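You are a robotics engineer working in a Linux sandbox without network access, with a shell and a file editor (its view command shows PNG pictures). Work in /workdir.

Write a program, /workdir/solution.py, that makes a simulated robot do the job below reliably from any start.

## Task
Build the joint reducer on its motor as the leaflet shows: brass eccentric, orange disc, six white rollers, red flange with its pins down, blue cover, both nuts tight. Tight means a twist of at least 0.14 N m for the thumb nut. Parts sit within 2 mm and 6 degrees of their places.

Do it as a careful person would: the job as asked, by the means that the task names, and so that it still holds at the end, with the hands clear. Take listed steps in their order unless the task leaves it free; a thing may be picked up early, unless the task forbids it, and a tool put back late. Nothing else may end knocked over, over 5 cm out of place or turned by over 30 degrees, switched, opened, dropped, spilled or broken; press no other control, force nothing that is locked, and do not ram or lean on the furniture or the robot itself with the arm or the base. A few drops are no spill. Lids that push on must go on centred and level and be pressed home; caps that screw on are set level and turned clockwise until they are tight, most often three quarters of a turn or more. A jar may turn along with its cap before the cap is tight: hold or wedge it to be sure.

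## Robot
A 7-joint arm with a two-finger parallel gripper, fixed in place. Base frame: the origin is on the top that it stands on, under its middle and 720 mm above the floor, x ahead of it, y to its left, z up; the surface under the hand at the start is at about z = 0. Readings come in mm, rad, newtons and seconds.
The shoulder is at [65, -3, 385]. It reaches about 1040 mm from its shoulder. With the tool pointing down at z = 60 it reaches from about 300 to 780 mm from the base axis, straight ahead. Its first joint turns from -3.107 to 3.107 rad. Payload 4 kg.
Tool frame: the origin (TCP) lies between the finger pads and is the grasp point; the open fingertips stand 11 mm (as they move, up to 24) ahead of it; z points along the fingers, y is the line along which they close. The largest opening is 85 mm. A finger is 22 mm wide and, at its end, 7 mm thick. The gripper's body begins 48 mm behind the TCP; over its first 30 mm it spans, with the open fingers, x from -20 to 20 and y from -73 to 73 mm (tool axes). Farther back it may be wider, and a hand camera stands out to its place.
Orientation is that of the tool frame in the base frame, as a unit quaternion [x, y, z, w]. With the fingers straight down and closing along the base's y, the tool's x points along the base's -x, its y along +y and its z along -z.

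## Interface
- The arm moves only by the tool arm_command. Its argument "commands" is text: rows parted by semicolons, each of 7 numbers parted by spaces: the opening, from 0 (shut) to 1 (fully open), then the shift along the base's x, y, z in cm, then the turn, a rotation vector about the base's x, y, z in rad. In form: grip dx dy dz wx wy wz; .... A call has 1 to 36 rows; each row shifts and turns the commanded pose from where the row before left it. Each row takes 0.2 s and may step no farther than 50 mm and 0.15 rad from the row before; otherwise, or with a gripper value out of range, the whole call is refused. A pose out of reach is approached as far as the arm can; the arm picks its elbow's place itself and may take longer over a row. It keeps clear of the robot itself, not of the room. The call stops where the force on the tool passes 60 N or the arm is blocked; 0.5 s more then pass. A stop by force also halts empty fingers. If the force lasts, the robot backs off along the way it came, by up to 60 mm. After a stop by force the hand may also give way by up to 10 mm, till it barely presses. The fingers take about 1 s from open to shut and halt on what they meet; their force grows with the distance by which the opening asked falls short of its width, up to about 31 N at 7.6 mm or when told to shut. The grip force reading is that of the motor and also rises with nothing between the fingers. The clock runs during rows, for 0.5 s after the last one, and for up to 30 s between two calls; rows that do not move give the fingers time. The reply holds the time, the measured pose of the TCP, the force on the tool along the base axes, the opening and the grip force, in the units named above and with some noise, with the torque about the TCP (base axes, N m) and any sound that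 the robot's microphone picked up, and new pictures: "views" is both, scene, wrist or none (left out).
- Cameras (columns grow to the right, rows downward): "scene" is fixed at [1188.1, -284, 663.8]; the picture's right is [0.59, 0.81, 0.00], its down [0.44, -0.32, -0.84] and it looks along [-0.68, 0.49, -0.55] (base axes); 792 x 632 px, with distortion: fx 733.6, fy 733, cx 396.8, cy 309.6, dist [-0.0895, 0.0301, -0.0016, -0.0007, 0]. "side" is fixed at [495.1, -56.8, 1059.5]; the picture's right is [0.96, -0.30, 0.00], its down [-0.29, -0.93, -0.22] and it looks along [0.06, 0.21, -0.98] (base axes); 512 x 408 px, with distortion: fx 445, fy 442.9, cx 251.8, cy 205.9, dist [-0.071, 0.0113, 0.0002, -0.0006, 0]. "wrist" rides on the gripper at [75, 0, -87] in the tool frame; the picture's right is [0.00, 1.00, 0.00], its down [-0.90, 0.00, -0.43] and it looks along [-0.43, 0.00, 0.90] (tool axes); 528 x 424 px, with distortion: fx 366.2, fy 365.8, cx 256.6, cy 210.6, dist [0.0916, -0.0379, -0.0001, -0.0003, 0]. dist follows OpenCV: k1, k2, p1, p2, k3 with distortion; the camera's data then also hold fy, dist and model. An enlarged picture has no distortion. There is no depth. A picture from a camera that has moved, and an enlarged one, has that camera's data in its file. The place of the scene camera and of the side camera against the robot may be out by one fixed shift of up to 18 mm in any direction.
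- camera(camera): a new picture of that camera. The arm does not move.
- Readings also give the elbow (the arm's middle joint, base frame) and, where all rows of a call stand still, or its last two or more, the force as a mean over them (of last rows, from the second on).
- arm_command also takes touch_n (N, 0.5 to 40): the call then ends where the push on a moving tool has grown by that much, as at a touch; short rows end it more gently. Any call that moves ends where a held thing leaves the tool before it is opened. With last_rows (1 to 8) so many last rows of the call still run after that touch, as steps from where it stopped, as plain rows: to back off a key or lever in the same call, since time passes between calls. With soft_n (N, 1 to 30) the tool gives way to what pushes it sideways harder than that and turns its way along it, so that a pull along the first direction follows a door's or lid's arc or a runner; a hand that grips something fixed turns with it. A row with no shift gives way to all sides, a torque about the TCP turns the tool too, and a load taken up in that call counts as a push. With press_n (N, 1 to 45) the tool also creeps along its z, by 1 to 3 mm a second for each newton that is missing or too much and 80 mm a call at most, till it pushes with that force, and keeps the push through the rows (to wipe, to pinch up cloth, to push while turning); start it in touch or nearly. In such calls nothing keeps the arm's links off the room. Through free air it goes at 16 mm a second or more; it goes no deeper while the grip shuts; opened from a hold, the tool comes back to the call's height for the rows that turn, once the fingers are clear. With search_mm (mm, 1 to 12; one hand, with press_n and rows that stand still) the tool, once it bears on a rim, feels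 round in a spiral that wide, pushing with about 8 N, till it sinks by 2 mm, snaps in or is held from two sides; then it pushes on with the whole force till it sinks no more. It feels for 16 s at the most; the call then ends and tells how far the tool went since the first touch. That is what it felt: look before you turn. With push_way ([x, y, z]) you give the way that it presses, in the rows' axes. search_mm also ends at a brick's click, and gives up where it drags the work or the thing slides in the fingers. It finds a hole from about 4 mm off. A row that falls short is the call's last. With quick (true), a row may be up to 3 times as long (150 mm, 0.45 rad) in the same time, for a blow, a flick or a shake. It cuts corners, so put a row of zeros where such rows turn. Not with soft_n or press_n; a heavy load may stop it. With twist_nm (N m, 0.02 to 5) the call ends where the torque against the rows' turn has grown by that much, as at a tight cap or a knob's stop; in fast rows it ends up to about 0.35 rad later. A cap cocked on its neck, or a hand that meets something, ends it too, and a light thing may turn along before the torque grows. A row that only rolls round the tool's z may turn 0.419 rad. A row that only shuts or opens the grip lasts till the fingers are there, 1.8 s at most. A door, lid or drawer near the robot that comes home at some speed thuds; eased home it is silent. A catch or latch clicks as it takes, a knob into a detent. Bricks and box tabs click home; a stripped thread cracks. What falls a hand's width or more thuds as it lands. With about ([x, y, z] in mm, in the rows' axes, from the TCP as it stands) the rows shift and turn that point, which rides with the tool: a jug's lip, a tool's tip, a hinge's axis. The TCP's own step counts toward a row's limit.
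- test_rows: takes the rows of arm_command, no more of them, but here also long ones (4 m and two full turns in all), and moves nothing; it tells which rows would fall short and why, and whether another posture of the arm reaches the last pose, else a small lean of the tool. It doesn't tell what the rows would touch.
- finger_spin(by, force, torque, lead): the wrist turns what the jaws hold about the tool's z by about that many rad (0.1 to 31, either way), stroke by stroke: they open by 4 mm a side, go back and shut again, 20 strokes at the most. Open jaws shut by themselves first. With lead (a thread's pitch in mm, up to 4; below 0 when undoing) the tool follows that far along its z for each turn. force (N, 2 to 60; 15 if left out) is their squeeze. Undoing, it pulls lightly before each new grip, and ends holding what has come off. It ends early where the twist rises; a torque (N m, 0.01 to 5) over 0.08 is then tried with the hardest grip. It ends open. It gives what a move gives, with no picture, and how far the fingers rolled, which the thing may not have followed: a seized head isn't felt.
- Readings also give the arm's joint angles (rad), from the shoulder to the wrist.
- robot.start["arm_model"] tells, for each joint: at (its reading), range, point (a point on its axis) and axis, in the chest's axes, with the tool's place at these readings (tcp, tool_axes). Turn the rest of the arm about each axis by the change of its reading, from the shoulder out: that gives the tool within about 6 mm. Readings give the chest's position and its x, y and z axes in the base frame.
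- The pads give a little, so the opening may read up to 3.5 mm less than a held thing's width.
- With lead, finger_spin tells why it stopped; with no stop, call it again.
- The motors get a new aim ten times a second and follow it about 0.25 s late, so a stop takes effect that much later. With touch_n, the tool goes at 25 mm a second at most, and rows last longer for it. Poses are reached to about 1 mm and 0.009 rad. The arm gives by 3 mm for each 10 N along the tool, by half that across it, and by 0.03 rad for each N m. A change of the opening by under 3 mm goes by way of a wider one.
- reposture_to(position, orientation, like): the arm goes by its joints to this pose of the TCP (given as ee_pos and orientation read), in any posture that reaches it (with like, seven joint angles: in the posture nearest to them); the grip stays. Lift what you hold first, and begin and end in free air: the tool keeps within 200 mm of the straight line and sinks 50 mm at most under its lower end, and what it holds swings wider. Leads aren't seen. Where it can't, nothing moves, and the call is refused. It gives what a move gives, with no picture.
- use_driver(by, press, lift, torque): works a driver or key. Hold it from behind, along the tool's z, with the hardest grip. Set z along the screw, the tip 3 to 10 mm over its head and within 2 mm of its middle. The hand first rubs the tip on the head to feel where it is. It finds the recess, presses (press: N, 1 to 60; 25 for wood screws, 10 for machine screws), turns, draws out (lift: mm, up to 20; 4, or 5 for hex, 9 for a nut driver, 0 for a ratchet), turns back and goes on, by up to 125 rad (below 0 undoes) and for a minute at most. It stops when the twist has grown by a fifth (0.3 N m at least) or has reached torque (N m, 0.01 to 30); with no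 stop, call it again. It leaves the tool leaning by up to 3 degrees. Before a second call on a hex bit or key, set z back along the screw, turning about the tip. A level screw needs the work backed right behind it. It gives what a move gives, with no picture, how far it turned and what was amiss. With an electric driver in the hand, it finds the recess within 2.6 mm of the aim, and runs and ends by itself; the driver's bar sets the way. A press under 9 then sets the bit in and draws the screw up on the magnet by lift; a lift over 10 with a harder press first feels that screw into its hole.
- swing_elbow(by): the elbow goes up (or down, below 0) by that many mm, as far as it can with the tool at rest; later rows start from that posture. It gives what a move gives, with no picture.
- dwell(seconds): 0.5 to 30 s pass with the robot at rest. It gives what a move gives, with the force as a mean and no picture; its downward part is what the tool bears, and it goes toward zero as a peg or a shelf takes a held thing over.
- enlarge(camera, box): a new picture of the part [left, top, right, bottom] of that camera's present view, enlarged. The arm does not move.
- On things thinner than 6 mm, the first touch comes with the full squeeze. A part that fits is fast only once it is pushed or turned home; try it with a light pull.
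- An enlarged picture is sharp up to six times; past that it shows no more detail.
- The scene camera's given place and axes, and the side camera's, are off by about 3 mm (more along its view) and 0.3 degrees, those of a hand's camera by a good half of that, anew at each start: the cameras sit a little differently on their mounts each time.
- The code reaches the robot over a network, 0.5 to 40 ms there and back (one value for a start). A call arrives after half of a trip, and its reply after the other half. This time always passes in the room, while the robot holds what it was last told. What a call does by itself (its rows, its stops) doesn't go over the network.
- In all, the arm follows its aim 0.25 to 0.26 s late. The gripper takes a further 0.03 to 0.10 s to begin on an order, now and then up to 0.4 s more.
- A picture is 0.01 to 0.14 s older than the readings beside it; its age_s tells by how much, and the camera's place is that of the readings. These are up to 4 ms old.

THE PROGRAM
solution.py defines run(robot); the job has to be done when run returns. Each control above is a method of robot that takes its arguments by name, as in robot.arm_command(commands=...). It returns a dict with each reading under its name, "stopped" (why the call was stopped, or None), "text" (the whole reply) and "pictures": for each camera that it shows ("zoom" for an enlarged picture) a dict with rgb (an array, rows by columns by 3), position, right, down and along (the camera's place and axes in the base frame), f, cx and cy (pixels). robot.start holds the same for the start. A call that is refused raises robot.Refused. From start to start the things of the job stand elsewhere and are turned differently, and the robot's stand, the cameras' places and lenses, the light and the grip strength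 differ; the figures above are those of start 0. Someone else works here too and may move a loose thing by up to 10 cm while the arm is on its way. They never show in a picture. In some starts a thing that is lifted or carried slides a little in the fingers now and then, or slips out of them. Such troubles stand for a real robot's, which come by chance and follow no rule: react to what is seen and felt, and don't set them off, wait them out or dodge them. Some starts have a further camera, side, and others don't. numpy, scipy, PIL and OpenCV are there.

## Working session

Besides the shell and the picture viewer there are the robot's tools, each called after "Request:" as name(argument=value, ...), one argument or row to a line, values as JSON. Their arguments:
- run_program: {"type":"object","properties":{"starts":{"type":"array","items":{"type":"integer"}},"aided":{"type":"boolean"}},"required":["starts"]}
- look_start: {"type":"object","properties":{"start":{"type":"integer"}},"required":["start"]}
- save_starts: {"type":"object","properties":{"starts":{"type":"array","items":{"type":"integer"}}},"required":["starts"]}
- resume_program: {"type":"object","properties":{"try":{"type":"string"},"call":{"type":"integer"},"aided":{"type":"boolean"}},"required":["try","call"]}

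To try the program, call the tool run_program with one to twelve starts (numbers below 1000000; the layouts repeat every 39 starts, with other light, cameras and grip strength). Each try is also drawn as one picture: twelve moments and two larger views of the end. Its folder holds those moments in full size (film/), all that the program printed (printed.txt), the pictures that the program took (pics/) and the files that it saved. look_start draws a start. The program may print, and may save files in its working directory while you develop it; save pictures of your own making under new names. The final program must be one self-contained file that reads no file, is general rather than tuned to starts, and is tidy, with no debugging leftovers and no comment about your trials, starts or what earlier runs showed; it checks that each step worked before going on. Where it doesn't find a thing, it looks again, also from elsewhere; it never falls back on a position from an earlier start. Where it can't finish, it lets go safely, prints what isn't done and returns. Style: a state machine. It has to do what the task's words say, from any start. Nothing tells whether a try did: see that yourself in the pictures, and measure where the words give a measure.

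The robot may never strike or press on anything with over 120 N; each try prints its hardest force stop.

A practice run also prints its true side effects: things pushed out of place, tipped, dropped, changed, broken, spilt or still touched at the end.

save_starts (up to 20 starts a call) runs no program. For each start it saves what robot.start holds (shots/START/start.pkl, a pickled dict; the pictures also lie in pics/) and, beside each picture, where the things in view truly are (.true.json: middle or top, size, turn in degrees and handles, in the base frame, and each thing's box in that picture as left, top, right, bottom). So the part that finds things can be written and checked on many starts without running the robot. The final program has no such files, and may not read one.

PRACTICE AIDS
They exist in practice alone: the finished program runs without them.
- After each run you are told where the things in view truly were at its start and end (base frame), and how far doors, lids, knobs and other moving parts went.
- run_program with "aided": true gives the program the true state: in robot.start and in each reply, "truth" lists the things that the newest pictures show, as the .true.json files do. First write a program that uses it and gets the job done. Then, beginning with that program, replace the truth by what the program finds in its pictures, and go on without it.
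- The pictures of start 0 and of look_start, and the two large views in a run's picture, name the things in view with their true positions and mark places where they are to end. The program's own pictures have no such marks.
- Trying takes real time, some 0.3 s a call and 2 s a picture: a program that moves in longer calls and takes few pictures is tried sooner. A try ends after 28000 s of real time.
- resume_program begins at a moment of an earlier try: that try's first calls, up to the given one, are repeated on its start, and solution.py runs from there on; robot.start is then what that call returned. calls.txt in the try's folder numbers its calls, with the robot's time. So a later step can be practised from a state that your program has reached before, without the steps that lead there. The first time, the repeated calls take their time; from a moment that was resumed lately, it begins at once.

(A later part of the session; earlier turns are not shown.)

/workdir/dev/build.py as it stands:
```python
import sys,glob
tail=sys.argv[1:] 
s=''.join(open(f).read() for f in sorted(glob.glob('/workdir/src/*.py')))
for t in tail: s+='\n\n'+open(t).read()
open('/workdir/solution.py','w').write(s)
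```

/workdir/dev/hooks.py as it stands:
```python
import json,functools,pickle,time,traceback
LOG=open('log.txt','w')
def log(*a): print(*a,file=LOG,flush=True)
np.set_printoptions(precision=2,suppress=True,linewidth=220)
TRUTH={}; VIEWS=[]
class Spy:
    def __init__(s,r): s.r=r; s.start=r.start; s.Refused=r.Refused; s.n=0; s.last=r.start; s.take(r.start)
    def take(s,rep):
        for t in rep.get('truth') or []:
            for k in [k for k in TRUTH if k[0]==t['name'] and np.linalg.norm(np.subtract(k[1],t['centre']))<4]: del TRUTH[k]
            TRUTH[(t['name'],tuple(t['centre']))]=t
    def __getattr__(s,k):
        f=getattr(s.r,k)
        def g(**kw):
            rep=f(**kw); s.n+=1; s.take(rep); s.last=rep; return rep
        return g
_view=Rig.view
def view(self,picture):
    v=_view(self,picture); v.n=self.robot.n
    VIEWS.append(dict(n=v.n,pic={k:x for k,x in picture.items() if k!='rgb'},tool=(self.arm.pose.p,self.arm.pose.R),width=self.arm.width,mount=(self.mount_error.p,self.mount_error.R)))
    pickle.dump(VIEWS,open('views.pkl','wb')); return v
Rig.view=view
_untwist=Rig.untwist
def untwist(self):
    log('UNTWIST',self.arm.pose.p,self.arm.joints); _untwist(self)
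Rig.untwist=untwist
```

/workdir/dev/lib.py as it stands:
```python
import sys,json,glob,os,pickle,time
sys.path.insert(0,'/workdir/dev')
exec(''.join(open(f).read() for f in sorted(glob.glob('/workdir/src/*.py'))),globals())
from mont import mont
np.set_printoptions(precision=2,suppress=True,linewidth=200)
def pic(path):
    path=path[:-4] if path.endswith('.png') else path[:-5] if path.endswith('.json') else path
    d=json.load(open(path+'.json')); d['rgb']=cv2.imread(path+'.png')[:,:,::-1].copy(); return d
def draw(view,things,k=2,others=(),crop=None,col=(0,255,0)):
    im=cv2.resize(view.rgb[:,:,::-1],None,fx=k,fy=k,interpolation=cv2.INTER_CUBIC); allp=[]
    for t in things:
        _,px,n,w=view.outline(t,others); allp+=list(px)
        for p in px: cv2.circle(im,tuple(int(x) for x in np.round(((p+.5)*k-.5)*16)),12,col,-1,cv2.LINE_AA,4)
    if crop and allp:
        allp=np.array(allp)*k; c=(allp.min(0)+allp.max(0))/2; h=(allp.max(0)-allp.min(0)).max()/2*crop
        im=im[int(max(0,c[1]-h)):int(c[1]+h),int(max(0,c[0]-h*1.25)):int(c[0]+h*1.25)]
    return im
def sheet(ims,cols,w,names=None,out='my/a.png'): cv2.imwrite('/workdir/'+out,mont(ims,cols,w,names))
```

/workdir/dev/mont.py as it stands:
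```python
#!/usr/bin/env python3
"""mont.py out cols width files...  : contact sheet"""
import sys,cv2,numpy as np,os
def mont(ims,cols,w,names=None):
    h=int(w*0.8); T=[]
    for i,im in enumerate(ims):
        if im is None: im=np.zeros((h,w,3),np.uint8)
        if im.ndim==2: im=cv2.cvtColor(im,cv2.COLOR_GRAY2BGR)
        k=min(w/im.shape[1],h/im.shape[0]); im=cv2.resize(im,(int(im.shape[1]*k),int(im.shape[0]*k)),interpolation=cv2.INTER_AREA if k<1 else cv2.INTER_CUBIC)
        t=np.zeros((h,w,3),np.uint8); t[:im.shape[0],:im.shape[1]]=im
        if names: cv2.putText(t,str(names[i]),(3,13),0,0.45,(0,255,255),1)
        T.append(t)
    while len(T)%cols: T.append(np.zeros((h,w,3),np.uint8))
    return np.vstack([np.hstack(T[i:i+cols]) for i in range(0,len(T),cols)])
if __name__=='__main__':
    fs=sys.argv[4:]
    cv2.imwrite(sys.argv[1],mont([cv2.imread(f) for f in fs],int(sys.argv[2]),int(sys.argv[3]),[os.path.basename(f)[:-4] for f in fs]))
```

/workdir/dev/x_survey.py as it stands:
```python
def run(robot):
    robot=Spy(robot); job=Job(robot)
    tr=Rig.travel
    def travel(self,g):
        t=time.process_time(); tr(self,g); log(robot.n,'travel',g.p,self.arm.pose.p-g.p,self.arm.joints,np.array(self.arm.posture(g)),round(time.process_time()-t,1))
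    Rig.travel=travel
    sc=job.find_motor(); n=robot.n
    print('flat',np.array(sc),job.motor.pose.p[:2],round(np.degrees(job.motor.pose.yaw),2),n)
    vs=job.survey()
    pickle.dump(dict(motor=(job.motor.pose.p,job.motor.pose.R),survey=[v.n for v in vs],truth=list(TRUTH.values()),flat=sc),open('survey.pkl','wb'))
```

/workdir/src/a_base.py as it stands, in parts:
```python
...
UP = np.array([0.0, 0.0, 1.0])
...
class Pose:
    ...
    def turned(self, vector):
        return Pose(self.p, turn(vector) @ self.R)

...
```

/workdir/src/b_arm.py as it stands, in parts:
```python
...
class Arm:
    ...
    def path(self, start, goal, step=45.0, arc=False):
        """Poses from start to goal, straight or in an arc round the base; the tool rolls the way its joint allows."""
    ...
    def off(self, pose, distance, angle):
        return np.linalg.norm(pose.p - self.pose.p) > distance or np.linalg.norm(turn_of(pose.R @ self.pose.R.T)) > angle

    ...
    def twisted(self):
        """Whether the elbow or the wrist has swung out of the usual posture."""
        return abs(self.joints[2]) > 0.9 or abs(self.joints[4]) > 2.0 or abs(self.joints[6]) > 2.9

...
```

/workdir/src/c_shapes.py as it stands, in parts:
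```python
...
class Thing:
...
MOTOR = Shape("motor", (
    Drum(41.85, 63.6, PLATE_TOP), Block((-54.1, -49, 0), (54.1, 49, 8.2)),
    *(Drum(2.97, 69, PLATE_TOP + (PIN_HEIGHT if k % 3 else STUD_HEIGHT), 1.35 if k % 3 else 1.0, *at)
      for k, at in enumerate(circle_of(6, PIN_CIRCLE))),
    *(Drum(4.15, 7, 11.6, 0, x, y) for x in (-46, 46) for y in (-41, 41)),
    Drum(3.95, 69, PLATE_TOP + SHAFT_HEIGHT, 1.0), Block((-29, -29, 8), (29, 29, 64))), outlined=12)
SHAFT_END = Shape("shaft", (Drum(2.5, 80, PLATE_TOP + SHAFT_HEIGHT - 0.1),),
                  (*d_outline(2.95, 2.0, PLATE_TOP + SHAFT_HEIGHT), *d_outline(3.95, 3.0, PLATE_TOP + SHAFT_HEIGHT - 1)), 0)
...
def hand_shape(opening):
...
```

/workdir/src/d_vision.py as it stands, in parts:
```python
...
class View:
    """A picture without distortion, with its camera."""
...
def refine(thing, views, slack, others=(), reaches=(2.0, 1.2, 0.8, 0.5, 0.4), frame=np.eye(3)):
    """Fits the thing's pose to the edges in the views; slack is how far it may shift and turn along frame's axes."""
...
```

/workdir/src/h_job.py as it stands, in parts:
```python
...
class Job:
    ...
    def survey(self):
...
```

```bash
cd /workdir && cat runs/010_start*/log.txt | sed 's/  */ /g'; ls runs/010_start0/pics | head -8
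```

```text
1 travel [523.14 188.41 339.2 ] [-1.14 -0.21 -1.4 ] [ 0.82 0.27 0.55 1.93 -0.32 0.56 0.3 ] [435.02 0.54 -0. -0. ] 0.0
4 travel [528.26 206.76 169.81] [ 1.54 -2.26 0.69] [ 0.68 0.77 0.45 1.6 -0.4 0.87 0.34] [520.49 0.81 -0. -0. ] 0.0
7 travel [521.49 208.7 169.81] [ 0.51 -0.6 1.29] [ 0.41 0.73 -0.02 1.61 0.02 0.8 1.74] [515.2 0.8 -0. 1.74] 0.0
10 travel [525.14 200.45 169.81] [-0.94 0.25 0.39] [ 0.92 0.88 0.88 1.64 -0.77 1.01 -1.12] [515.2 0.8 0. -1.74] 0.1
13 travel [497.24 191.91 329.2 ] [-0.14 0.79 0.5 ] [ 0.91 0.24 0.6 2. -0.33 0.52 0.33] [410.7 0.49 -0. -0. ] 0.0
17 travel [735.29 296.47 329.2 ] [-0.19 -0.07 -3.4 ] [ 0.64 0.82 0.52 1.03 -0.5 0.95 0.27] [644.45 0.89 0. 0. ] 0.0
21 travel [531.35 441.81 329.2 ] [-0.45 3.79 1.4 ] [ 1.04 0.6 0.48 1.44 -0.42 0.74 0.31] [559.63 0.7 -0. -0. ] 0.0
25 travel [297.81 333.31 329.2 ] [1.19 3.19 0.8 ] [ 1.38 0.07 0.47 2.18 -0.09 0.45 0.1 ] [355.65 0.45 -0. 0. ] 0.0
29 travel [319.62 113.89 328.65] [ 2.18 1.61 -1.05] [ 1.16 -0.18 0.65 2.3 0.18 0.74 -0.21] [321.11 0.74 -0. -0. ] 0.0
UNTWIST [464.9 -52.3 329.5] [ 0.76 0.08 0.96 2.19 -0.2 0.47 0.23]
36 travel [466.44 -50.62 329.2 ] [-1.14 0.42 -0.3 ] [-0.4 0.08 -0.28 2.17 0.03 0.45 -0.02] [355.65 0.45 -0. 0. ] 0.1
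40 travel [704.34 47.96 329.2 ] [-1.04 0.54 1.2 ] [-0.08 0.59 -0.25 1.42 0.22 0.72 -0.16] [559.63 0.7 -0. 0. ] 0.0
1 travel [389.78 100.55 340.53] [-0.58 -0.55 -0.83] [ 0.72 -0.07 0.41 2.22 0.05 0.64 -0.04] [344.56 0.64 0. -0. ] 0.0
4 travel [380.33 14.64 169.81] [-0.33 1.06 -0.71] [ 0.4 0.48 0.48 2.25 -0.47 0.5 0.49] [334.3 0.45 -0. -0. ] 0.0
7 travel [374.73 18.9 169.81] [ 1.67 0.4 -0.71] [ 0.04 0.45 -0.02 2.25 0.03 0.43 1.71] [329.16 0.44 -0. 1.74] 0.0
UNTWIST [375.4 8.7 169.7] [ 0.72 0.61 0.97 2.28 -0.86 0.67 -0.82]
13 travel [375.14 9.88 169.81] [ 0.36 -0.08 -1.21] [ 0.1 0.45 0.1 2.26 -0.1 0.43 -1.62] [329.16 0.44 0. -1.74] 0.1
16 travel [378.42 14.47 330.58] [-0.72 0.63 -1.28] [-0.13 -0.1 -0.16 2.29 -0.03 0.61 0.04] [319.48 0.61 0. -0. ] 0.0
20 travel [605.17 24.85 329.2 ] [-0.17 -0.25 -2.2 ] [-0.08 0.37 -0.16 1.78 0.13 0.56 -0.11] [469.38 0.55 0. -0. ] 0.0
24 travel [468.88 230.36 329.2 ] [-1.48 -0.36 -0.6 ] [ 0.23 0.22 -0.34 2.01 0.17 0.48 -0.16] [403.88 0.48 -0. 0. ] 0.0
28 travel [237.17 235.52 330.58] [ 1.13 -1.82 0.22] [ 0.35 -0.18 -0.46 2.33 -0.2 0.64 0.25] [303.95 0.62 -0. -0. ] 0.0
32 travel [216.16 7.05 315. ] [-0.06 0.45 -1.2 ] [-0.06 -0.3 -0.06 2.42 -0.03 0.98 0.05] [278.59 0.99 -0. 0. ] 0.0
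36 travel [ 257.95 -218.55 330.58] [-0.25 -1.85 0.52] [-0.46 -0.18 0.33 2.34 0.12 0.63 -0.12] [303.95 0.62 0. 0. ] 0.0
40 travel [ 488.22 -192.24 329.2 ] [ 0.28 -0.76 0.8 ] [-0.25 0.2 0.21 2.01 -0.11 0.49 0.12] [403.88 0.48 -0. -0. ] 0.0
000_scene.json
000_scene.png
000_side.json
000_side.png
000_wrist.json
000_wrist.png
003_wrist.json
003_wrist.png
```

```bash
cd /workdir && sed -i 's/return abs(self.joints\[2\]) > 0.9 or abs(self.joints\[4\]) > 2.0/return self.joints[5] < -0.5 or abs(self.joints[4]) > 2.0/' src/b_arm.py && python3 dev/build.py dev/hooks.py dev/x_survey.py
```

```text
(no output)
```

Request:
run_program(
  starts=[2,3,5,6,9,10,20,24,25,26,32,36],
  aided=true,
)

```text
start 2: the program ran to its end; ended at 49 s after 40 calls; force stops 0; side effects: none; picture: runs/011_start2/film.png
truly, at the start (base frame, mm): brass eccentric middle [467.0, 408.0, 6.0], turned 113.0 degrees; lobed disc middle [695.0, 305.0, 22.0], turned 5.0 degrees; ring roller middle [651.0, 391.0, 10.0], turned 106.0 degrees; ring roller middle [485.0, 110.0, 10.0], turned 111.0 degrees; ring roller middle [578.0, 263.0, 18.0], turned -23.0 degrees; ring roller middle [424.0, 374.0, 10.0], turned -144.0 degrees; ring roller middle [286.0, 342.0, 10.0], turned -143.0 degrees; ring roller middle [320.0, 151.0, 10.0], turned -45.0 degrees; output flange middle [767.0, 146.0, 20.0], turned 120.0 degrees; reducer cover middle [819.0, 378.0, 9.0], turned -175.0 degrees; thumb nut middle [551.0, 384.0, 13.0], turned -115.0 degrees; thumb nut middle [339.0, 402.0, 13.0], turned -98.0 degrees; peg holder middle [360.0, 265.0, 8.0], turned 0.0 degrees; reducer leaflet middle [558.0, 542.0, 133.0], turned 2.0 degrees; power connector middle [195.0, 240.0, 11.0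], turned -5.0 degrees; plug-in relay middle [145.0, 310.0, 17.0], turned 6.0 degrees
truly, at the end (base frame, mm): brass eccentric middle [467.0, 408.0, 6.0], turned 113.0 degrees; lobed disc middle [695.0, 305.0, 22.0], turned 5.0 degrees; ring roller middle [651.0, 391.0, 10.0], turned 106.0 degrees; ring roller middle [485.0, 110.0, 10.0], turned 111.0 degrees; ring roller middle [578.0, 263.0, 18.0], turned -23.0 degrees; ring roller middle [424.0, 374.0, 10.0], turned -144.0 degrees; ring roller middle [286.0, 342.0, 10.0], turned -143.0 degrees; ring roller middle [320.0, 151.0, 10.0], turned -45.0 degrees; output flange middle [767.0, 146.0, 20.0], turned 120.0 degrees; reducer cover middle [819.0, 378.0, 9.0], turned -175.0 degrees; thumb nut middle [551.0, 384.0, 13.0], turned -115.0 degrees; thumb nut middle [339.0, 402.0, 13.0], turned -98.0 degrees; disc holder middle [692.0, 273.0, 11.0], turned -10.0 degrees
flat [1.4  1.78] [526.09 254.47] -179.74 12

start 3: the program ran to its end; ended at 52 s after 40 calls; force stops 0; side effects: none; picture: runs/011_start3/film.png
truly, at the start (base frame, mm): brass eccentric middle [815.0, 203.0, 6.0], turned 100.0 degrees; lobed disc middle [655.0, 183.0, 22.0], turned -14.0 degrees; ring roller middle [397.0, 371.0, 10.0], turned -132.0 degrees; ring roller middle [382.0, 60.0, 10.0], turned -177.0 degrees; ring roller middle [424.0, 440.0, 10.0], turned 78.0 degrees; ring roller middle [255.0, 353.0, 10.0], turned -44.0 degrees; ring roller middle [323.0, 119.0, 10.0], turned 91.0 degrees; ring roller middle [471.0, 164.0, 10.0], turned 44.0 degrees; output flange middle [545.0, 400.0, 20.0], turned 42.0 degrees; reducer cover middle [830.0, 394.0, 9.0], turned 58.0 degrees; thumb nut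 middle [274.0, 304.0, 11.0], turned 63.0 degrees; thumb nut middle [522.0, 90.0, 13.0], turned -71.0 degrees; disc holder middle [641.0, 154.0, 11.0], turned -29.0 degrees
truly, at the end (base frame, mm): brass eccentric middle [815.0, 203.0, 6.0], turned 100.0 degrees; lobed disc middle [655.0, 183.0, 22.0], turned -14.0 degrees; ring roller middle [397.0, 371.0, 10.0], turned -132.0 degrees; ring roller middle [382.0, 60.0, 10.0], turned -177.0 degrees; ring roller middle [424.0, 440.0, 10.0], turned 78.0 degrees; ring roller middle [255.0, 353.0, 10.0], turned -44.0 degrees; ring roller middle [323.0, 119.0, 10.0], turned 91.0 degrees; ring roller middle [471.0, 164.0, 10.0], turned 44.0 degrees; output flange middle [545.0, 400.0, 20.0], turned 42.0 degrees; reducer cover middle [830.0, 394.0, 9.0], turned 58.0 degrees; thumb nut middle [274.0, 304.0, 11.0], turned 63.0 degrees; thumb nut middle [522.0, 90.0, 13.0], turned -71.0 degrees; disc holder middle [641.0, 154.0, 11.0], turned -29.0 degrees
flat [1.21 1.48] [526.14 254.94] 179.87 12

start 5: the program ran to its end; ended at 47 s after 40 calls; force stops 0; side effects: none; picture: runs/011_start5/film.png
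truly, at the start (base frame, mm): brass eccentric middle [508.0, 299.0, 9.0], turned 0.0 degrees; lobed disc middle [855.0, 306.0, 22.0], turned -22.0 degrees; ring roller middle [519.0, 340.0, 10.0], turned -3.0 degrees; ring roller middle [553.0, 216.0, 19.0], turned -95.0 degrees; ring roller middle [560.0, 325.0, 10.0], turned -101.0 degrees; ring roller middle [416.0, 125.0, 10.0], turned -30.0 degrees; ring roller middle [757.0, 142.0, 10.0], turned -142.0 degrees; ring roller middle [594.0, 241.0, 7.0], turned 88.0 degrees; output flange middle [983.0, 155.0, 20.0], turned 81.0 degrees; reducer cover middle [654.0, 350.0, 9.0], turned 60.0 degrees; thumb nut middle [412.0, 293.0, 13.0], turned -114.0 degrees; thumb nut middle [521.0, 84.0, 13.0], turned 66.0 degrees; peg holder middle [522.0, 218.0, 8.0], turned 0.0 degrees; power connector middle [345.0, 190.0, 11.0], turned -5.0 degrees; plug-in relay middle [295.0, 260.0, 17.0], turned 6.0 degrees; motor connector middle [290.0, 175.0, 11.0], turned 3.0 degrees
truly, at the end (base frame, mm): brass eccentric middle [508.0, 299.0, 9.0], turned 0.0 degrees; lobed disc middle [855.0, 306.0, 22.0], turned -22.0 degrees; ring roller middle [519.0, 340.0, 10.0], turned -3.0 degrees; ring roller middle [553.0, 216.0, 19.0], turned -95.0 degrees; ring roller middle [560.0, 325.0, 10.0], turned -101.0 degrees; ring roller middle [416.0, 125.0, 10.0], turned -30.0 degrees; ring roller middle [757.0, 142.0, 10.0], turned -142.0 degrees; ring roller middle [594.0, 241.0, 7.0], turned 88.0 degrees; output flange middle [983.0, 155.0, 20.0], turned 81.0 degrees; reducer cover middle [654.0, 350.0, 9.0], turned 60.0 degrees; thumb nut middle [412.0, 293.0, 13.0], turned -114.0 degrees; thumb nut middle [521.0, 84.0, 13.0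], turned 66.0 degrees; disc holder middle [838.0, 280.0, 11.0], turned -37.0 degrees
flat [1.31 1.08] [674.3 205.3] 0.15 12

start 6: the program ran to its end; ended at 63 s after 44 calls; force stops 0; side effects: none; picture: runs/011_start6/film.png
truly, at the start (base frame, mm): brass eccentric middle [891.0, 191.0, 6.0], turned -19.0 degrees; lobed disc middle [710.0, 249.0, 22.0], turned 18.0 degrees; ring roller middle [382.0, 282.0, 19.0], turned 5.0 degrees; ring roller middle [596.0, 73.0, 10.0], turned 80.0 degrees; ring roller middle [566.0, 119.0, 10.0], turned -54.0 degrees; ring roller middle [310.0, 132.0, 10.0], turned -43.0 degrees; ring roller middle [527.0, 101.0, 10.0], turned -86.0 degrees; ring roller middle [462.0, 51.0, 10.0], turned -66.0 degrees; output flange middle [704.0, 84.0, 20.0], turned 178.0 degrees; reducer cover middle [850.0, 287.0, 9.0], turned 125.0 degrees; thumb nut middle [521.0, 56.0, 13.0], turned -52.0 degrees; thumb nut middle [453.0, 337.0, 13.0], turned -32.0 degrees; peg holder middle [407.0, 219.0, 8.0], turned 1.0 degrees; power connector middle [245.0, 190.0, 11.0], turned -5.0 degrees; motor connector middle [190.0, 175.0, 11.0], turned 3.0 degrees; plug-in relay middle [195.0, 260.0, 17.0], turned 6.0 degrees
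truly, at the end (base frame, mm): brass eccentric middle [891.0, 191.0, 6.0], turned -19.0 degrees; lobed disc middle [710.0, 249.0, 22.0], turned 18.0 degrees; ring roller middle [382.0, 282.0, 19.0], turned 5.0 degrees; ring roller middle [596.0, 73.0, 10.0], turned 80.0 degrees; ring roller middle [566.0, 119.0, 10.0], turned -54.0 degrees; ring roller middle [310.0, 132.0, 10.0], turned -43.0 degrees; ring roller middle [527.0, 101.0, 10.0], turned -86.0 degrees; ring roller middle [462.0, 51.0, 10.0], turned -66.0 degrees; output flange middle [704.0, 84.0, 20.0], turned 178.0 degrees; reducer cover middle [850.0, 287.0, 9.0], turned 125.0 degrees; thumb nut middle [521.0, 56.0, 13.0], turned -52.0 degrees; thumb nut middle [453.0, 337.0, 13.0], turned -32.0 degrees; disc holder middle [713.0, 218.0, 11.0], turned 3.0 degrees
flat [1.34 0.95] [574.14 204.35] 0.03 16

start 9: the program ran to its end; ended at 54 s after 43 calls; force stops 0; side effects: none; picture: runs/011_start9/film.png
truly, at the start (base frame, mm): brass eccentric middle [550.0, -49.0, 6.0], turned 103.0 degrees; lobed disc middle [672.0, -256.0, 22.0], turned -29.0 degrees; ring roller middle [376.0, -256.0, 10.0], turned 148.0 degrees; ring roller middle [572.0, -17.0, 10.0], turned 109.0 degrees; ring roller middle [647.0, -392.0, 10.0], turned 62.0 degrees; ring roller middle [507.0, 58.0, 10.0], turned -119.0 degrees; ring roller middle [425.0, 42.0, 10.0], turned 82.0 degrees; ring roller middle [445.0, -220.0, 10.0], turned 153.0 degrees; output flange middle [572.0, -487.0, 20.0], turned -113.0 degrees; reducer cover middle [881.0, -354.0, 9.0], turned 162.0 degrees; thumb nut middle [450.0, -157.0, 17.0], turned 71.0 degrees; thumb nut middle [619.0, -120.0, 13.0],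 turned 38.0 degrees; disc holder middle [652.0, -280.0, 11.0], turned -44.0 degrees; peg holder middle [442.0, -67.0, 8.0], turned -45.0 degrees
truly, at the end (base frame, mm): brass eccentric middle [550.0, -49.0, 6.0], turned 103.0 degrees; lobed disc middle [672.0, -256.0, 22.0], turned -29.0 degrees; ring roller middle [376.0, -256.0, 10.0], turned 148.0 degrees; ring roller middle [572.0, -17.0, 10.0], turned 109.0 degrees; ring roller middle [647.0, -392.0, 10.0], turned 62.0 degrees; ring roller middle [507.0, 58.0, 10.0], turned -119.0 degrees; ring roller middle [425.0, 42.0, 10.0], turned 82.0 degrees; ring roller middle [445.0, -220.0, 10.0], turned 153.0 degrees; output flange middle [572.0, -487.0, 20.0], turned -113.0 degrees; reducer cover middle [881.0, -354.0, 9.0], turned 162.0 degrees; thumb nut middle [450.0, -157.0, 17.0], turned 71.0 degrees; thumb nut middle [619.0, -120.0, 13.0], turned 38.0 degrees; disc holder middle [652.0, -280.0, 11.0], turned -44.0 degrees
flat [2.06 0.76] [ 550.32 -190.17] 135.02 12

start 10: the program ran to its end; ended at 51 s after 40 calls; force stops 0; side effects: none; picture: runs/011_start10/film.png
truly, at the start (base frame, mm): brass eccentric middle [712.0, 183.0, 9.0], turned 174.0 degrees; lobed disc middle [713.0, 297.0, 22.0], turned 15.0 degrees; ring roller middle [538.0, 135.0, 10.0], turned 70.0 degrees; ring roller middle [505.0, 92.0, 10.0], turned 72.0 degrees; ring roller middle [517.0, 350.0, 10.0], turned 92.0 degrees; ring roller middle [564.0, 172.0, 10.0], turned 64.0 degrees; ring roller middle [629.0, 270.0, 18.0], turned 112.0 degrees; ring roller middle [682.0, 134.0, 10.0], turned 56.0 degrees; output flange middle [764.0, 72.0, 20.0], turned 128.0 degrees; reducer cover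 middle [846.0, 393.0, 9.0], turned -48.0 degrees; thumb nut middle [539.0, 406.0, 13.0], turned 77.0 degrees; thumb nut middle [575.0, 361.0, 13.0], turned -9.0 degrees
truly, at the end (base frame, mm): brass eccentric middle [712.0, 183.0, 9.0], turned 174.0 degrees; lobed disc middle [713.0, 297.0, 22.0], turned 15.0 degrees; ring roller middle [538.0, 135.0, 10.0], turned 70.0 degrees; ring roller middle [505.0, 92.0, 10.0], turned 72.0 degrees; ring roller middle [517.0, 350.0, 10.0], turned 92.0 degrees; ring roller middle [564.0, 172.0, 10.0], turned 64.0 degrees; ring roller middle [629.0, 270.0, 18.0], turned 112.0 degrees; ring roller middle [682.0, 134.0, 10.0], turned 56.0 degrees; output flange middle [764.0, 72.0, 20.0], turned 128.0 degrees; reducer cover middle [846.0, 393.0, 9.0], turned -48.0 degrees; thumb nut middle [539.0, 406.0, 13.0], turned 77.0 degrees; thumb nut middle [575.0, 361.0, 13.0], turned -9.0 degrees; disc holder middle [715.0, 266.0, 11.0], turned 0.0 degrees
flat [1.18 1.6 ] [575.97 255.51] -179.83 12

start 20: the program ran to its end; ended at 49 s after 40 calls; force stops 0; side effects: none; picture: runs/011_start20/film.png
truly, at the start (base frame, mm): brass eccentric middle [640.0, -184.0, 6.0], turned -117.0 degrees; lobed disc middle [493.0, -164.0, 22.0], turned -6.0 degrees; ring roller middle [392.0, 41.0, 10.0], turned -139.0 degrees; ring roller middle [435.0, 123.0, 10.0], turned 150.0 degrees; ring roller middle [205.0, 140.0, 10.0], turned -30.0 degrees; ring roller middle [315.0, -173.0, 10.0], turned 37.0 degrees; ring roller middle [241.0, -152.0, 10.0], turned 11.0 degrees; ring roller middle [555.0, 19.0, 10.0], turned 37.0 degrees; output flange middle [472.0, 37.0, 20.0], turned -176.0 degrees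; reducer cover middle [697.0, -246.0, 9.0], turned 131.0 degrees; thumb nut middle [353.0, 234.0, 13.0], turned -125.0 degrees; thumb nut middle [146.0, 132.0, 13.0], turned -100.0 degrees; reducer leaflet middle [591.0, 221.0, 133.0], turned -45.0 degrees; peg holder middle [301.0, 74.0, 8.0], turned -45.0 degrees
truly, at the end (base frame, mm): brass eccentric middle [640.0, -184.0, 6.0], turned -117.0 degrees; lobed disc middle [493.0, -164.0, 22.0], turned -6.0 degrees; ring roller middle [392.0, 41.0, 10.0], turned -139.0 degrees; ring roller middle [435.0, 123.0, 10.0], turned 150.0 degrees; ring roller middle [205.0, 140.0, 10.0], turned -30.0 degrees; ring roller middle [315.0, -173.0, 10.0], turned 37.0 degrees; ring roller middle [241.0, -152.0, 10.0], turned 11.0 degrees; ring roller middle [555.0, 19.0, 10.0], turned 37.0 degrees; output flange middle [472.0, 37.0, 20.0], turned -176.0 degrees; reducer cover middle [697.0, -246.0, 9.0], turned 131.0 degrees; thumb nut middle [353.0, 234.0, 13.0], turned -125.0 degrees; thumb nut middle [146.0, 132.0, 13.0], turned -100.0 degrees; disc holder middle [483.0, -194.0, 11.0], turned -21.0 degrees
flat [1.75 1.26] [410.33 -50.32] 135.0 12

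start 24: the program ran to its end; ended at 50 s after 40 calls; force stops 0; side effects: none; picture: runs/011_start24/film.png
truly, at the start (base frame, mm): brass eccentric middle [512.0, -272.0, 6.0], turned -99.0 degrees; lobed disc middle [642.0, -281.0, 22.0], turned -47.0 degrees; ring roller middle [395.0, -279.0, 10.0], turned 101.0 degrees; ring roller middle [406.0, -48.0, 19.0], turned 93.0 degrees; ring roller middle [570.0, -91.0, 10.0], turned 0.0 degrees; ring roller middle [298.0, -212.0, 10.0], turned -88.0 degrees; ring roller middle [548.0, -378.0, 10.0], turned 11.0 degrees; ring roller middle [612.0, -118.0, 10.0], turned -52.0 degrees; output flange middle [655.0, -162.0, 20.0], turned 11.0 degrees; reducer cover middle [752.0, -365.0, 9.0], turned -45.0 degrees; thumb nut middle [551.0, -30.0, 13.0], turned -167.0 degrees; thumb nut middle [213.0, -94.0, 13.0], turned 92.0 degrees
truly, at the end (base frame, mm): brass eccentric middle [512.0, -272.0, 6.0], turned -99.0 degrees; lobed disc middle [642.0, -281.0, 22.0], turned -47.0 degrees; ring roller middle [395.0, -279.0, 10.0], turned 101.0 degrees; ring roller middle [406.0, -48.0, 19.0], turned 93.0 degrees; ring roller middle [570.0, -91.0, 10.0], turned 0.0 degrees; ring roller middle [298.0, -212.0, 10.0], turned -88.0 degrees; ring roller middle [548.0, -378.0, 10.0], turned 11.0 degrees; ring roller middle [612.0, -118.0, 10.0], turned -52.0 degrees; output flange middle [655.0, -162.0, 20.0], turned 11.0 degrees; reducer cover middle [752.0, -365.0, 9.0], turned -45.0 degrees; thumb nut middle [551.0, -30.0, 13.0], turned -167.0 degrees; thumb nut middle [213.0, -94.0, 13.0], turned 92.0 degrees; disc holder middle [615.0, -297.0, 11.0], turned -62.0 degrees
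flat [2.07 0.78] [ 480.   -190.92] 135.07 12

start 25: the program ran to its end; ended at 64 s after 44 calls; force stops 0; side effects: none; picture: runs/011_start25/film.png
truly, at the start (base frame, mm): brass eccentric middle [417.0, 147.0, 9.0], turned 4.0 degrees; lobed disc middle [741.0, 339.0, 22.0], turned 21.0 degrees; ring roller middle [596.0, 391.0, 10.0], turned 67.0 degrees; ring roller middle [281.0, 131.0, 10.0], turned 65.0 degrees; ring roller middle [656.0, 349.0, 10.0], turned -160.0 degrees; ring roller middle [410.0, 259.0, 19.0], turned -172.0 degrees; ring roller middle [427.0, 105.0, 10.0], turned 113.0 degrees; ring roller middle [283.0, 343.0, 10.0], turned -75.0 degrees; output flange middle [768.0, 95.0, 20.0], turned -96.0 degrees; reducer cover middle [928.0, 406.0, 9.0], turned 124.0 degrees; thumb nut middle [626.0, 244.0, 21.0], turned -180.0 degrees; thumb nut middle [545.0, 151.0, 13.0], turned 27.0 degrees; plug-in relay middle [195.0, 310.0, 17.0], turned 6.0 degrees; power connector middle [245.0, 240.0, 11.0], turned -5.0 degrees; motor connector middle [190.0, 225.0, 11.0], turned 3.0 degrees; peg holder middle [421.0, 234.0, 8.0], turned 4.0 degrees
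truly, at the end (base frame, mm): brass eccentric middle [417.0, 147.0, 9.0], turned 4.0 degrees; lobed disc middle [741.0, 339.0, 22.0], turned 21.0 degrees; ring roller middle [596.0, 391.0, 10.0], turned 67.0 degrees; ring roller middle [281.0, 131.0, 10.0], turned 65.0 degrees; ring roller middle [656.0, 349.0, 10.0], turned -160.0 degrees; ring roller middle [410.0, 259.0, 19.0], turned -172.0 degrees; ring roller middle [427.0, 105.0, 10.0], turned 113.0 degrees; ring roller middle [283.0, 343.0, 10.0], turned -75.0 degrees; output flange middle [768.0, 95.0, 20.0], turned -96.0 degrees; reducer cover middle [928.0, 406.0, 9.0], turned 124.0 degrees; thumb nut middle [626.0, 244.0, 21.0], turned -180.0 degrees; thumb nut middle [545.0, 151.0, 13.0], turned 27.0 degrees; disc holder middle [746.0, 308.0, 11.0], turned 6.0 degrees
flat [1.31 1.62] [574.13 253.77] -179.94 16

start 26: the program ran to its end; ended at 47 s after 40 calls; force stops 0; side effects: none; picture: runs/011_start26/film.png
truly, at the start (base frame, mm): brass eccentric middle [825.0, 235.0, 12.0], turned 24.0 degrees; lobed disc middle [665.0, 307.0, 22.0], turned 16.0 degrees; ring roller middle [541.0, 379.0, 10.0], turned -51.0 degrees; ring roller middle [219.0, 316.0, 10.0], turned -178.0 degrees; ring roller middle [589.0, 159.0, 10.0], turned 13.0 degrees; ring roller middle [392.0, 371.0, 10.0], turned 50.0 degrees; ring roller middle [398.0, 414.0, 10.0], turned 78.0 degrees; ring roller middle [623.0, 399.0, 10.0], turned -123.0 degrees; output flange middle [707.0, 133.0, 20.0], turned -4.0 degrees; reducer cover middle [823.0, 270.0, 9.0], turned 21.0 degrees; thumb nut middle [505.0, 133.0, 13.0], turned -31.0 degrees; thumb nut middle [471.0, 404.0, 13.0],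 turned -166.0 degrees; peg holder middle [360.0, 265.0, 8.0], turned 0.0 degrees; power connector middle [195.0, 240.0, 11.0], turned -5.0 degrees
truly, at the end (base frame, mm): brass eccentric middle [825.0, 235.0, 12.0], turned 24.0 degrees; lobed disc middle [665.0, 307.0, 22.0], turned 16.0 degrees; ring roller middle [541.0, 379.0, 10.0], turned -51.0 degrees; ring roller middle [219.0, 316.0, 10.0], turned -178.0 degrees; ring roller middle [589.0, 159.0, 10.0], turned 13.0 degrees; ring roller middle [392.0, 371.0, 10.0], turned 50.0 degrees; ring roller middle [398.0, 414.0, 10.0], turned 78.0 degrees; ring roller middle [623.0, 399.0, 10.0], turned -123.0 degrees; output flange middle [707.0, 133.0, 20.0], turned -4.0 degrees; reducer cover middle [823.0, 270.0, 9.0], turned 21.0 degrees; thumb nut middle [505.0, 133.0, 13.0], turned -31.0 degrees; thumb nut middle [471.0, 404.0, 13.0], turned -166.0 degrees; disc holder middle [667.0, 275.0, 11.0], turned 1.0 degrees
flat [1.32 0.97] [524.42 255.42] -0.07 12

start 32: the program ran to its end; ended at 48 s after 40 calls; force stops 0; side effects: none; picture: runs/011_start32/film.png
truly, at the start (base frame, mm): brass eccentric middle [793.0, 133.0, 6.0], turned -159.0 degrees; lobed disc middle [690.0, 268.0, 22.0], turned 24.0 degrees; ring roller middle [503.0, 164.0, 10.0], turned -127.0 degrees; ring roller middle [426.0, 366.0, 10.0], turned -147.0 degrees; ring roller middle [562.0, 392.0, 10.0], turned -6.0 degrees; ring roller middle [609.0, 282.0, 7.0], turned -88.0 degrees; ring roller middle [621.0, 248.0, 10.0], turned -173.0 degrees; ring roller middle [452.0, 292.0, 7.0], turned 84.0 degrees; output flange middle [574.0, 155.0, 20.0], turned -71.0 degrees; reducer cover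 middle [834.0, 262.0, 9.0], turned 34.0 degrees; thumb nut middle [393.0, 147.0, 13.0], turned 4.0 degrees; thumb nut middle [303.0, 83.0, 13.0], turned -10.0 degrees
truly, at the end (base frame, mm): brass eccentric middle [793.0, 133.0, 6.0], turned -159.0 degrees; lobed disc middle [690.0, 268.0, 22.0], turned 24.0 degrees; ring roller middle [503.0, 164.0, 10.0], turned -127.0 degrees; ring roller middle [426.0, 366.0, 10.0], turned -147.0 degrees; ring roller middle [562.0, 392.0, 10.0], turned -6.0 degrees; ring roller middle [609.0, 282.0, 7.0], turned -88.0 degrees; ring roller middle [621.0, 248.0, 10.0], turned -173.0 degrees; ring roller middle [452.0, 292.0, 7.0], turned 84.0 degrees; output flange middle [574.0, 155.0, 20.0], turned -71.0 degrees; reducer cover middle [834.0, 262.0, 9.0], turned 34.0 degrees; thumb nut middle [393.0, 147.0, 13.0], turned 4.0 degrees; thumb nut middle [303.0, 83.0, 13.0], turned -10.0 degrees; disc holder middle [696.0, 237.0, 11.0], turned 9.0 degrees
flat [0.69 0.52] [524.69 256.06] -0.22 12

start 36: the program ran to its end; ended at 50 s after 40 calls; force stops 0; side effects: none; picture: runs/011_start36/film.png
truly, at the start (base frame, mm): brass eccentric middle [380.0, -129.0, 6.0], turned -133.0 degrees; lobed disc middle [730.0, -237.0, 22.0], turned -48.0 degrees; ring roller middle [606.0, -82.0, 10.0], turned 99.0 degrees; ring roller middle [607.0, -178.0, 18.0], turned 105.0 degrees; ring roller middle [387.0, -253.0, 10.0], turned 7.0 degrees; ring roller middle [599.0, -219.0, 18.0], turned -113.0 degrees; ring roller middle [561.0, -95.0, 10.0], turned 96.0 degrees; ring roller middle [315.0, -80.0, 10.0], turned -171.0 degrees; output flange middle [570.0, -382.0, 20.0], turned 105.0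 degrees; reducer cover middle [867.0, -323.0, 9.0], turned 92.0 degrees; thumb nut middle [505.0, -294.0, 13.0], turned -50.0 degrees; thumb nut middle [546.0, 0.0, 13.0], turned 160.0 degrees
truly, at the end (base frame, mm): brass eccentric middle [380.0, -129.0, 6.0], turned -133.0 degrees; lobed disc middle [730.0, -237.0, 22.0], turned -48.0 degrees; ring roller middle [606.0, -82.0, 10.0], turned 99.0 degrees; ring roller middle [607.0, -178.0, 18.0], turned 105.0 degrees; ring roller middle [387.0, -253.0, 10.0], turned 7.0 degrees; ring roller middle [599.0, -219.0, 18.0], turned -113.0 degrees; ring roller middle [561.0, -95.0, 10.0], turned 96.0 degrees; ring roller middle [315.0, -80.0, 10.0], turned -171.0 degrees; output flange middle [570.0, -382.0, 20.0], turned 105.0 degrees; reducer cover middle [867.0, -323.0, 9.0], turned 92.0 degrees; thumb nut middle [505.0, -294.0, 13.0], turned -50.0 degrees; thumb nut middle [546.0, 0.0, 13.0], turned 160.0 degrees; disc holder middle [703.0, -252.0, 11.0], turned -63.0 degrees
flat [2.06 1.26] [ 551.03 -190.04] 134.86 12
```

```bash
cd /workdir && cat >> dev/lib.py <<'EOF'
def run_views(run):
    """views of a run by call number"""
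    out={}
    fs={int(os.path.basename(f).split('_')[0]):f for f in glob.glob(f'/workdir/runs/{run}/pics/*.png')}
    recs=pickle.load(open(f'/workdir/runs/{run}/views.pkl','rb'))
    class L(dict):
        def __missing__(s,n):
            r=[r for r in recs if r['n']==n][0]
            f=[f for f in fs.values() if (lambda j:abs(j['f']-r['pic']['f'])<.11 and abs(j['cx']-r['pic']['cx'])<.11 and abs(j['cy']-r['pic']['cy'])<.11 and np.allclose(j['position'],r['pic']['position'],atol=.01) and j['age_s']==r['pic']['age_s'])(json.load(open(f[:-4]+'.json')))] if not s.off else [fs[n+s.off[0]]]
            if not s.off: s.off.append(int(os.path.basename(f[0]).split('_')[0])-n)
            v=View({**r['pic'],'rgb':cv2.imread(f[0])[:,:,::-1]},Pose(*r['mount']),[Thing(hand_shape(round(r['width'])),Pose(*r['tool']))]); v.n=n; v.tool=Pose(*r['tool']); v.width=r['width']; s[n]=v; return v
    d=L(); d.off=[]; d.recs=recs; d.ns=[r['n'] for r in recs]; return d
SURVEYS=sorted(os.path.basename(f) for f in glob.glob('/workdir/runs/01[01]_*'))
def survey(run):
    s=pickle.load(open(f'/workdir/runs/{run}/survey.pkl','rb')); V=run_views(run); return s,V,Thing(MOTOR,Pose(*s['motor']))
EOF
cat > dev/t_flat.py <<'EOF'
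from lib import *
ims=[];nm=[]
for r in SURVEYS:
    s,V,M=survey(r); ns=[x['n'] for x in V.recs if x['n']<s['survey'][0] and x['pic']['f']>2000]
    mo=Pose(*V.recs[-1]['mount']); sc=[]
    for n in ns:
        v=V[n]; v.camera=v.stated@mo
        sc.append([refine(Thing(SHAFT_END,M.pose.turned(UP*h)),[v],(.2,.2,0,0,0,0),reaches=(.4,.3)).score for h in(0,np.pi)])
    print(r,np.array(sc).ravel())
    if r[-2:] in('t5','t6','26','32','t9'):
        for n in ns: ims.append(draw(V[n],[Thing(SHAFT_END,M.pose)],3,crop=1.6)); nm.append(r[-3:])
sheet(ims,6,260,nm)
EOF
python3 dev/t_flat.py
```

```text
Traceback (most recent call last):
  File "/workdir/dev/t_flat.py", line 7, in <module>
    v=V[n]; v.camera=v.stated@mo
      ~^^^
  File "/workdir/dev/lib.py", line 27, in __missing__
    f=[f for f in fs.values() if (lambda j:abs(j['f']-r['pic']['f'])<.11 and abs(j['cx']-r['pic']['cx'])<.11 and abs(j['cy']-r['pic']['cy'])<.11 and np.allclose(j['position'],r['pic']['position'],atol=.01) and j['age_s']==r['pic']['age_s'])(json.load(open(f[:-4]+'.json')))] if not s.off else [fs[n+s.off[0]]]
                                                                                                                                                                                                                                                                                                      ~~^^^^^^^^^^^^
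KeyError: 14
```

View /workdir/my/a.png

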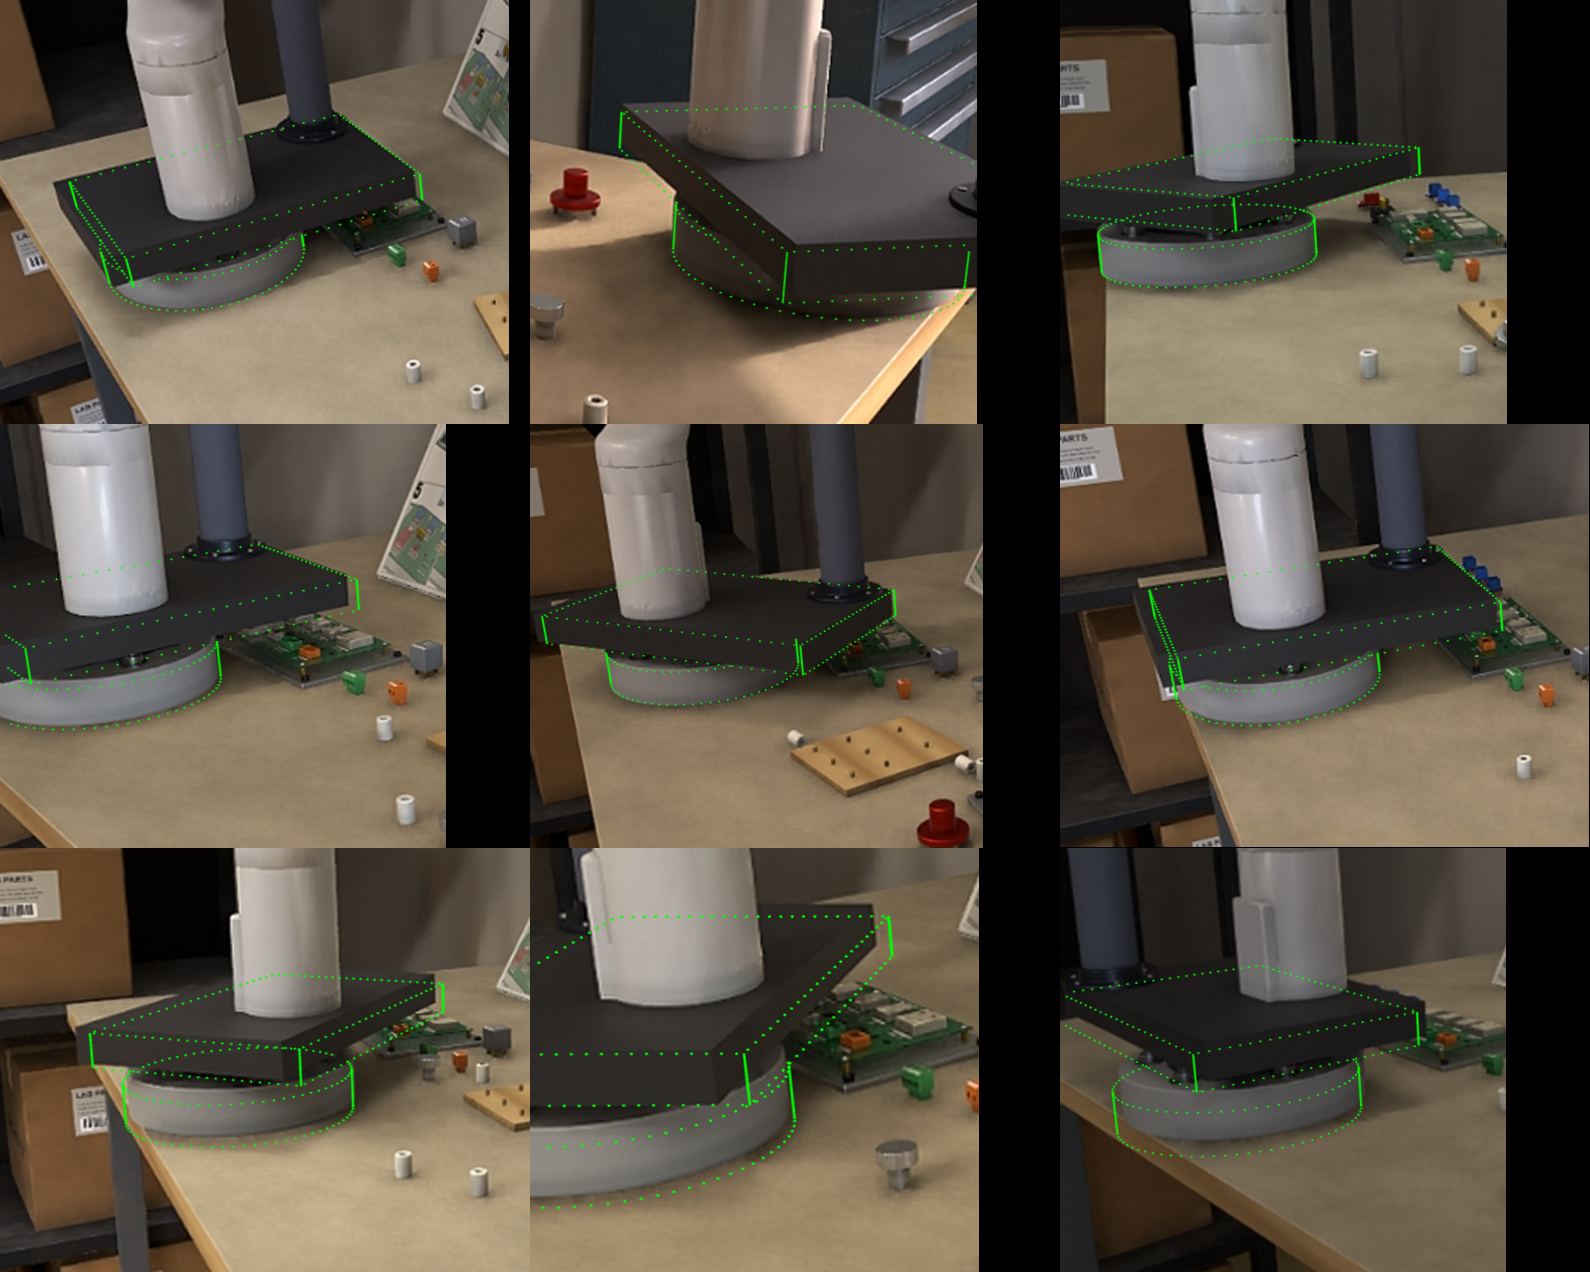

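```bash
cd /workdir && python3 - <<'EOF'
s=open('dev/lib.py').read()
i=s.index("    out={}\n    fs="); j=s.index("            v=View({**r['pic']")
s=s[:i]+'''    fs=sorted(f for f in glob.glob(f'/workdir/runs/{run}/pics/*.png') if not os.path.basename(f).startswith('000'))
    fs.sort(key=lambda f:int(os.path.basename(f).split('_')[0]))
    recs=pickle.load(open(f'/workdir/runs/{run}/views.pkl','rb'))
    class L(dict):
        def __missing__(s,n):
            k=[r['n'] for r in recs].index(n); r=recs[k]; f=[fs[k]]
'''+s[j:]
s=s.replace("def sheet(","if os.path.exists('/workdir/my/a.png'): os.remove('/workdir/my/a.png')\ndef sheet(")
open('dev/lib.py','w').write(s)
EOF
ls runs/011_start2/pics/*.png | wc -l; python3 dev/t_flat.py
```

```text
32
010_start0 [0.71 0.4  0.53 0.41 0.7  0.49]
010_start27 [0.63 0.41 0.66 0.48 0.71 0.46]
011_start10 [0.71 0.41 0.43 0.29 0.69 0.44]
011_start2 [0.72 0.47 0.64 0.44 0.66 0.51]
011_start20 [0.69 0.45 0.67 0.44 0.69 0.53]
011_start24 [0.71 0.43 0.58 0.43 0.73 0.52]
011_start25 [0.73 0.45 0.5  0.42 0.67 0.47]
011_start26 [0.47 0.69 0.41 0.65 0.43 0.72]
011_start3 [0.72 0.47 0.65 0.45 0.64 0.43]
011_start32 [0.27 0.35 0.21 0.33 0.19 0.27]
011_start36 [0.71 0.43 0.62 0.41 0.72 0.53]
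011_start5 [0.41 0.71 0.39 0.56 0.49 0.7 ]
011_start6 [0.42 0.72 0.43 0.5  0.49 0.69]
011_start9 [0.65 0.42 0.52 0.41 0.72 0.51]
```

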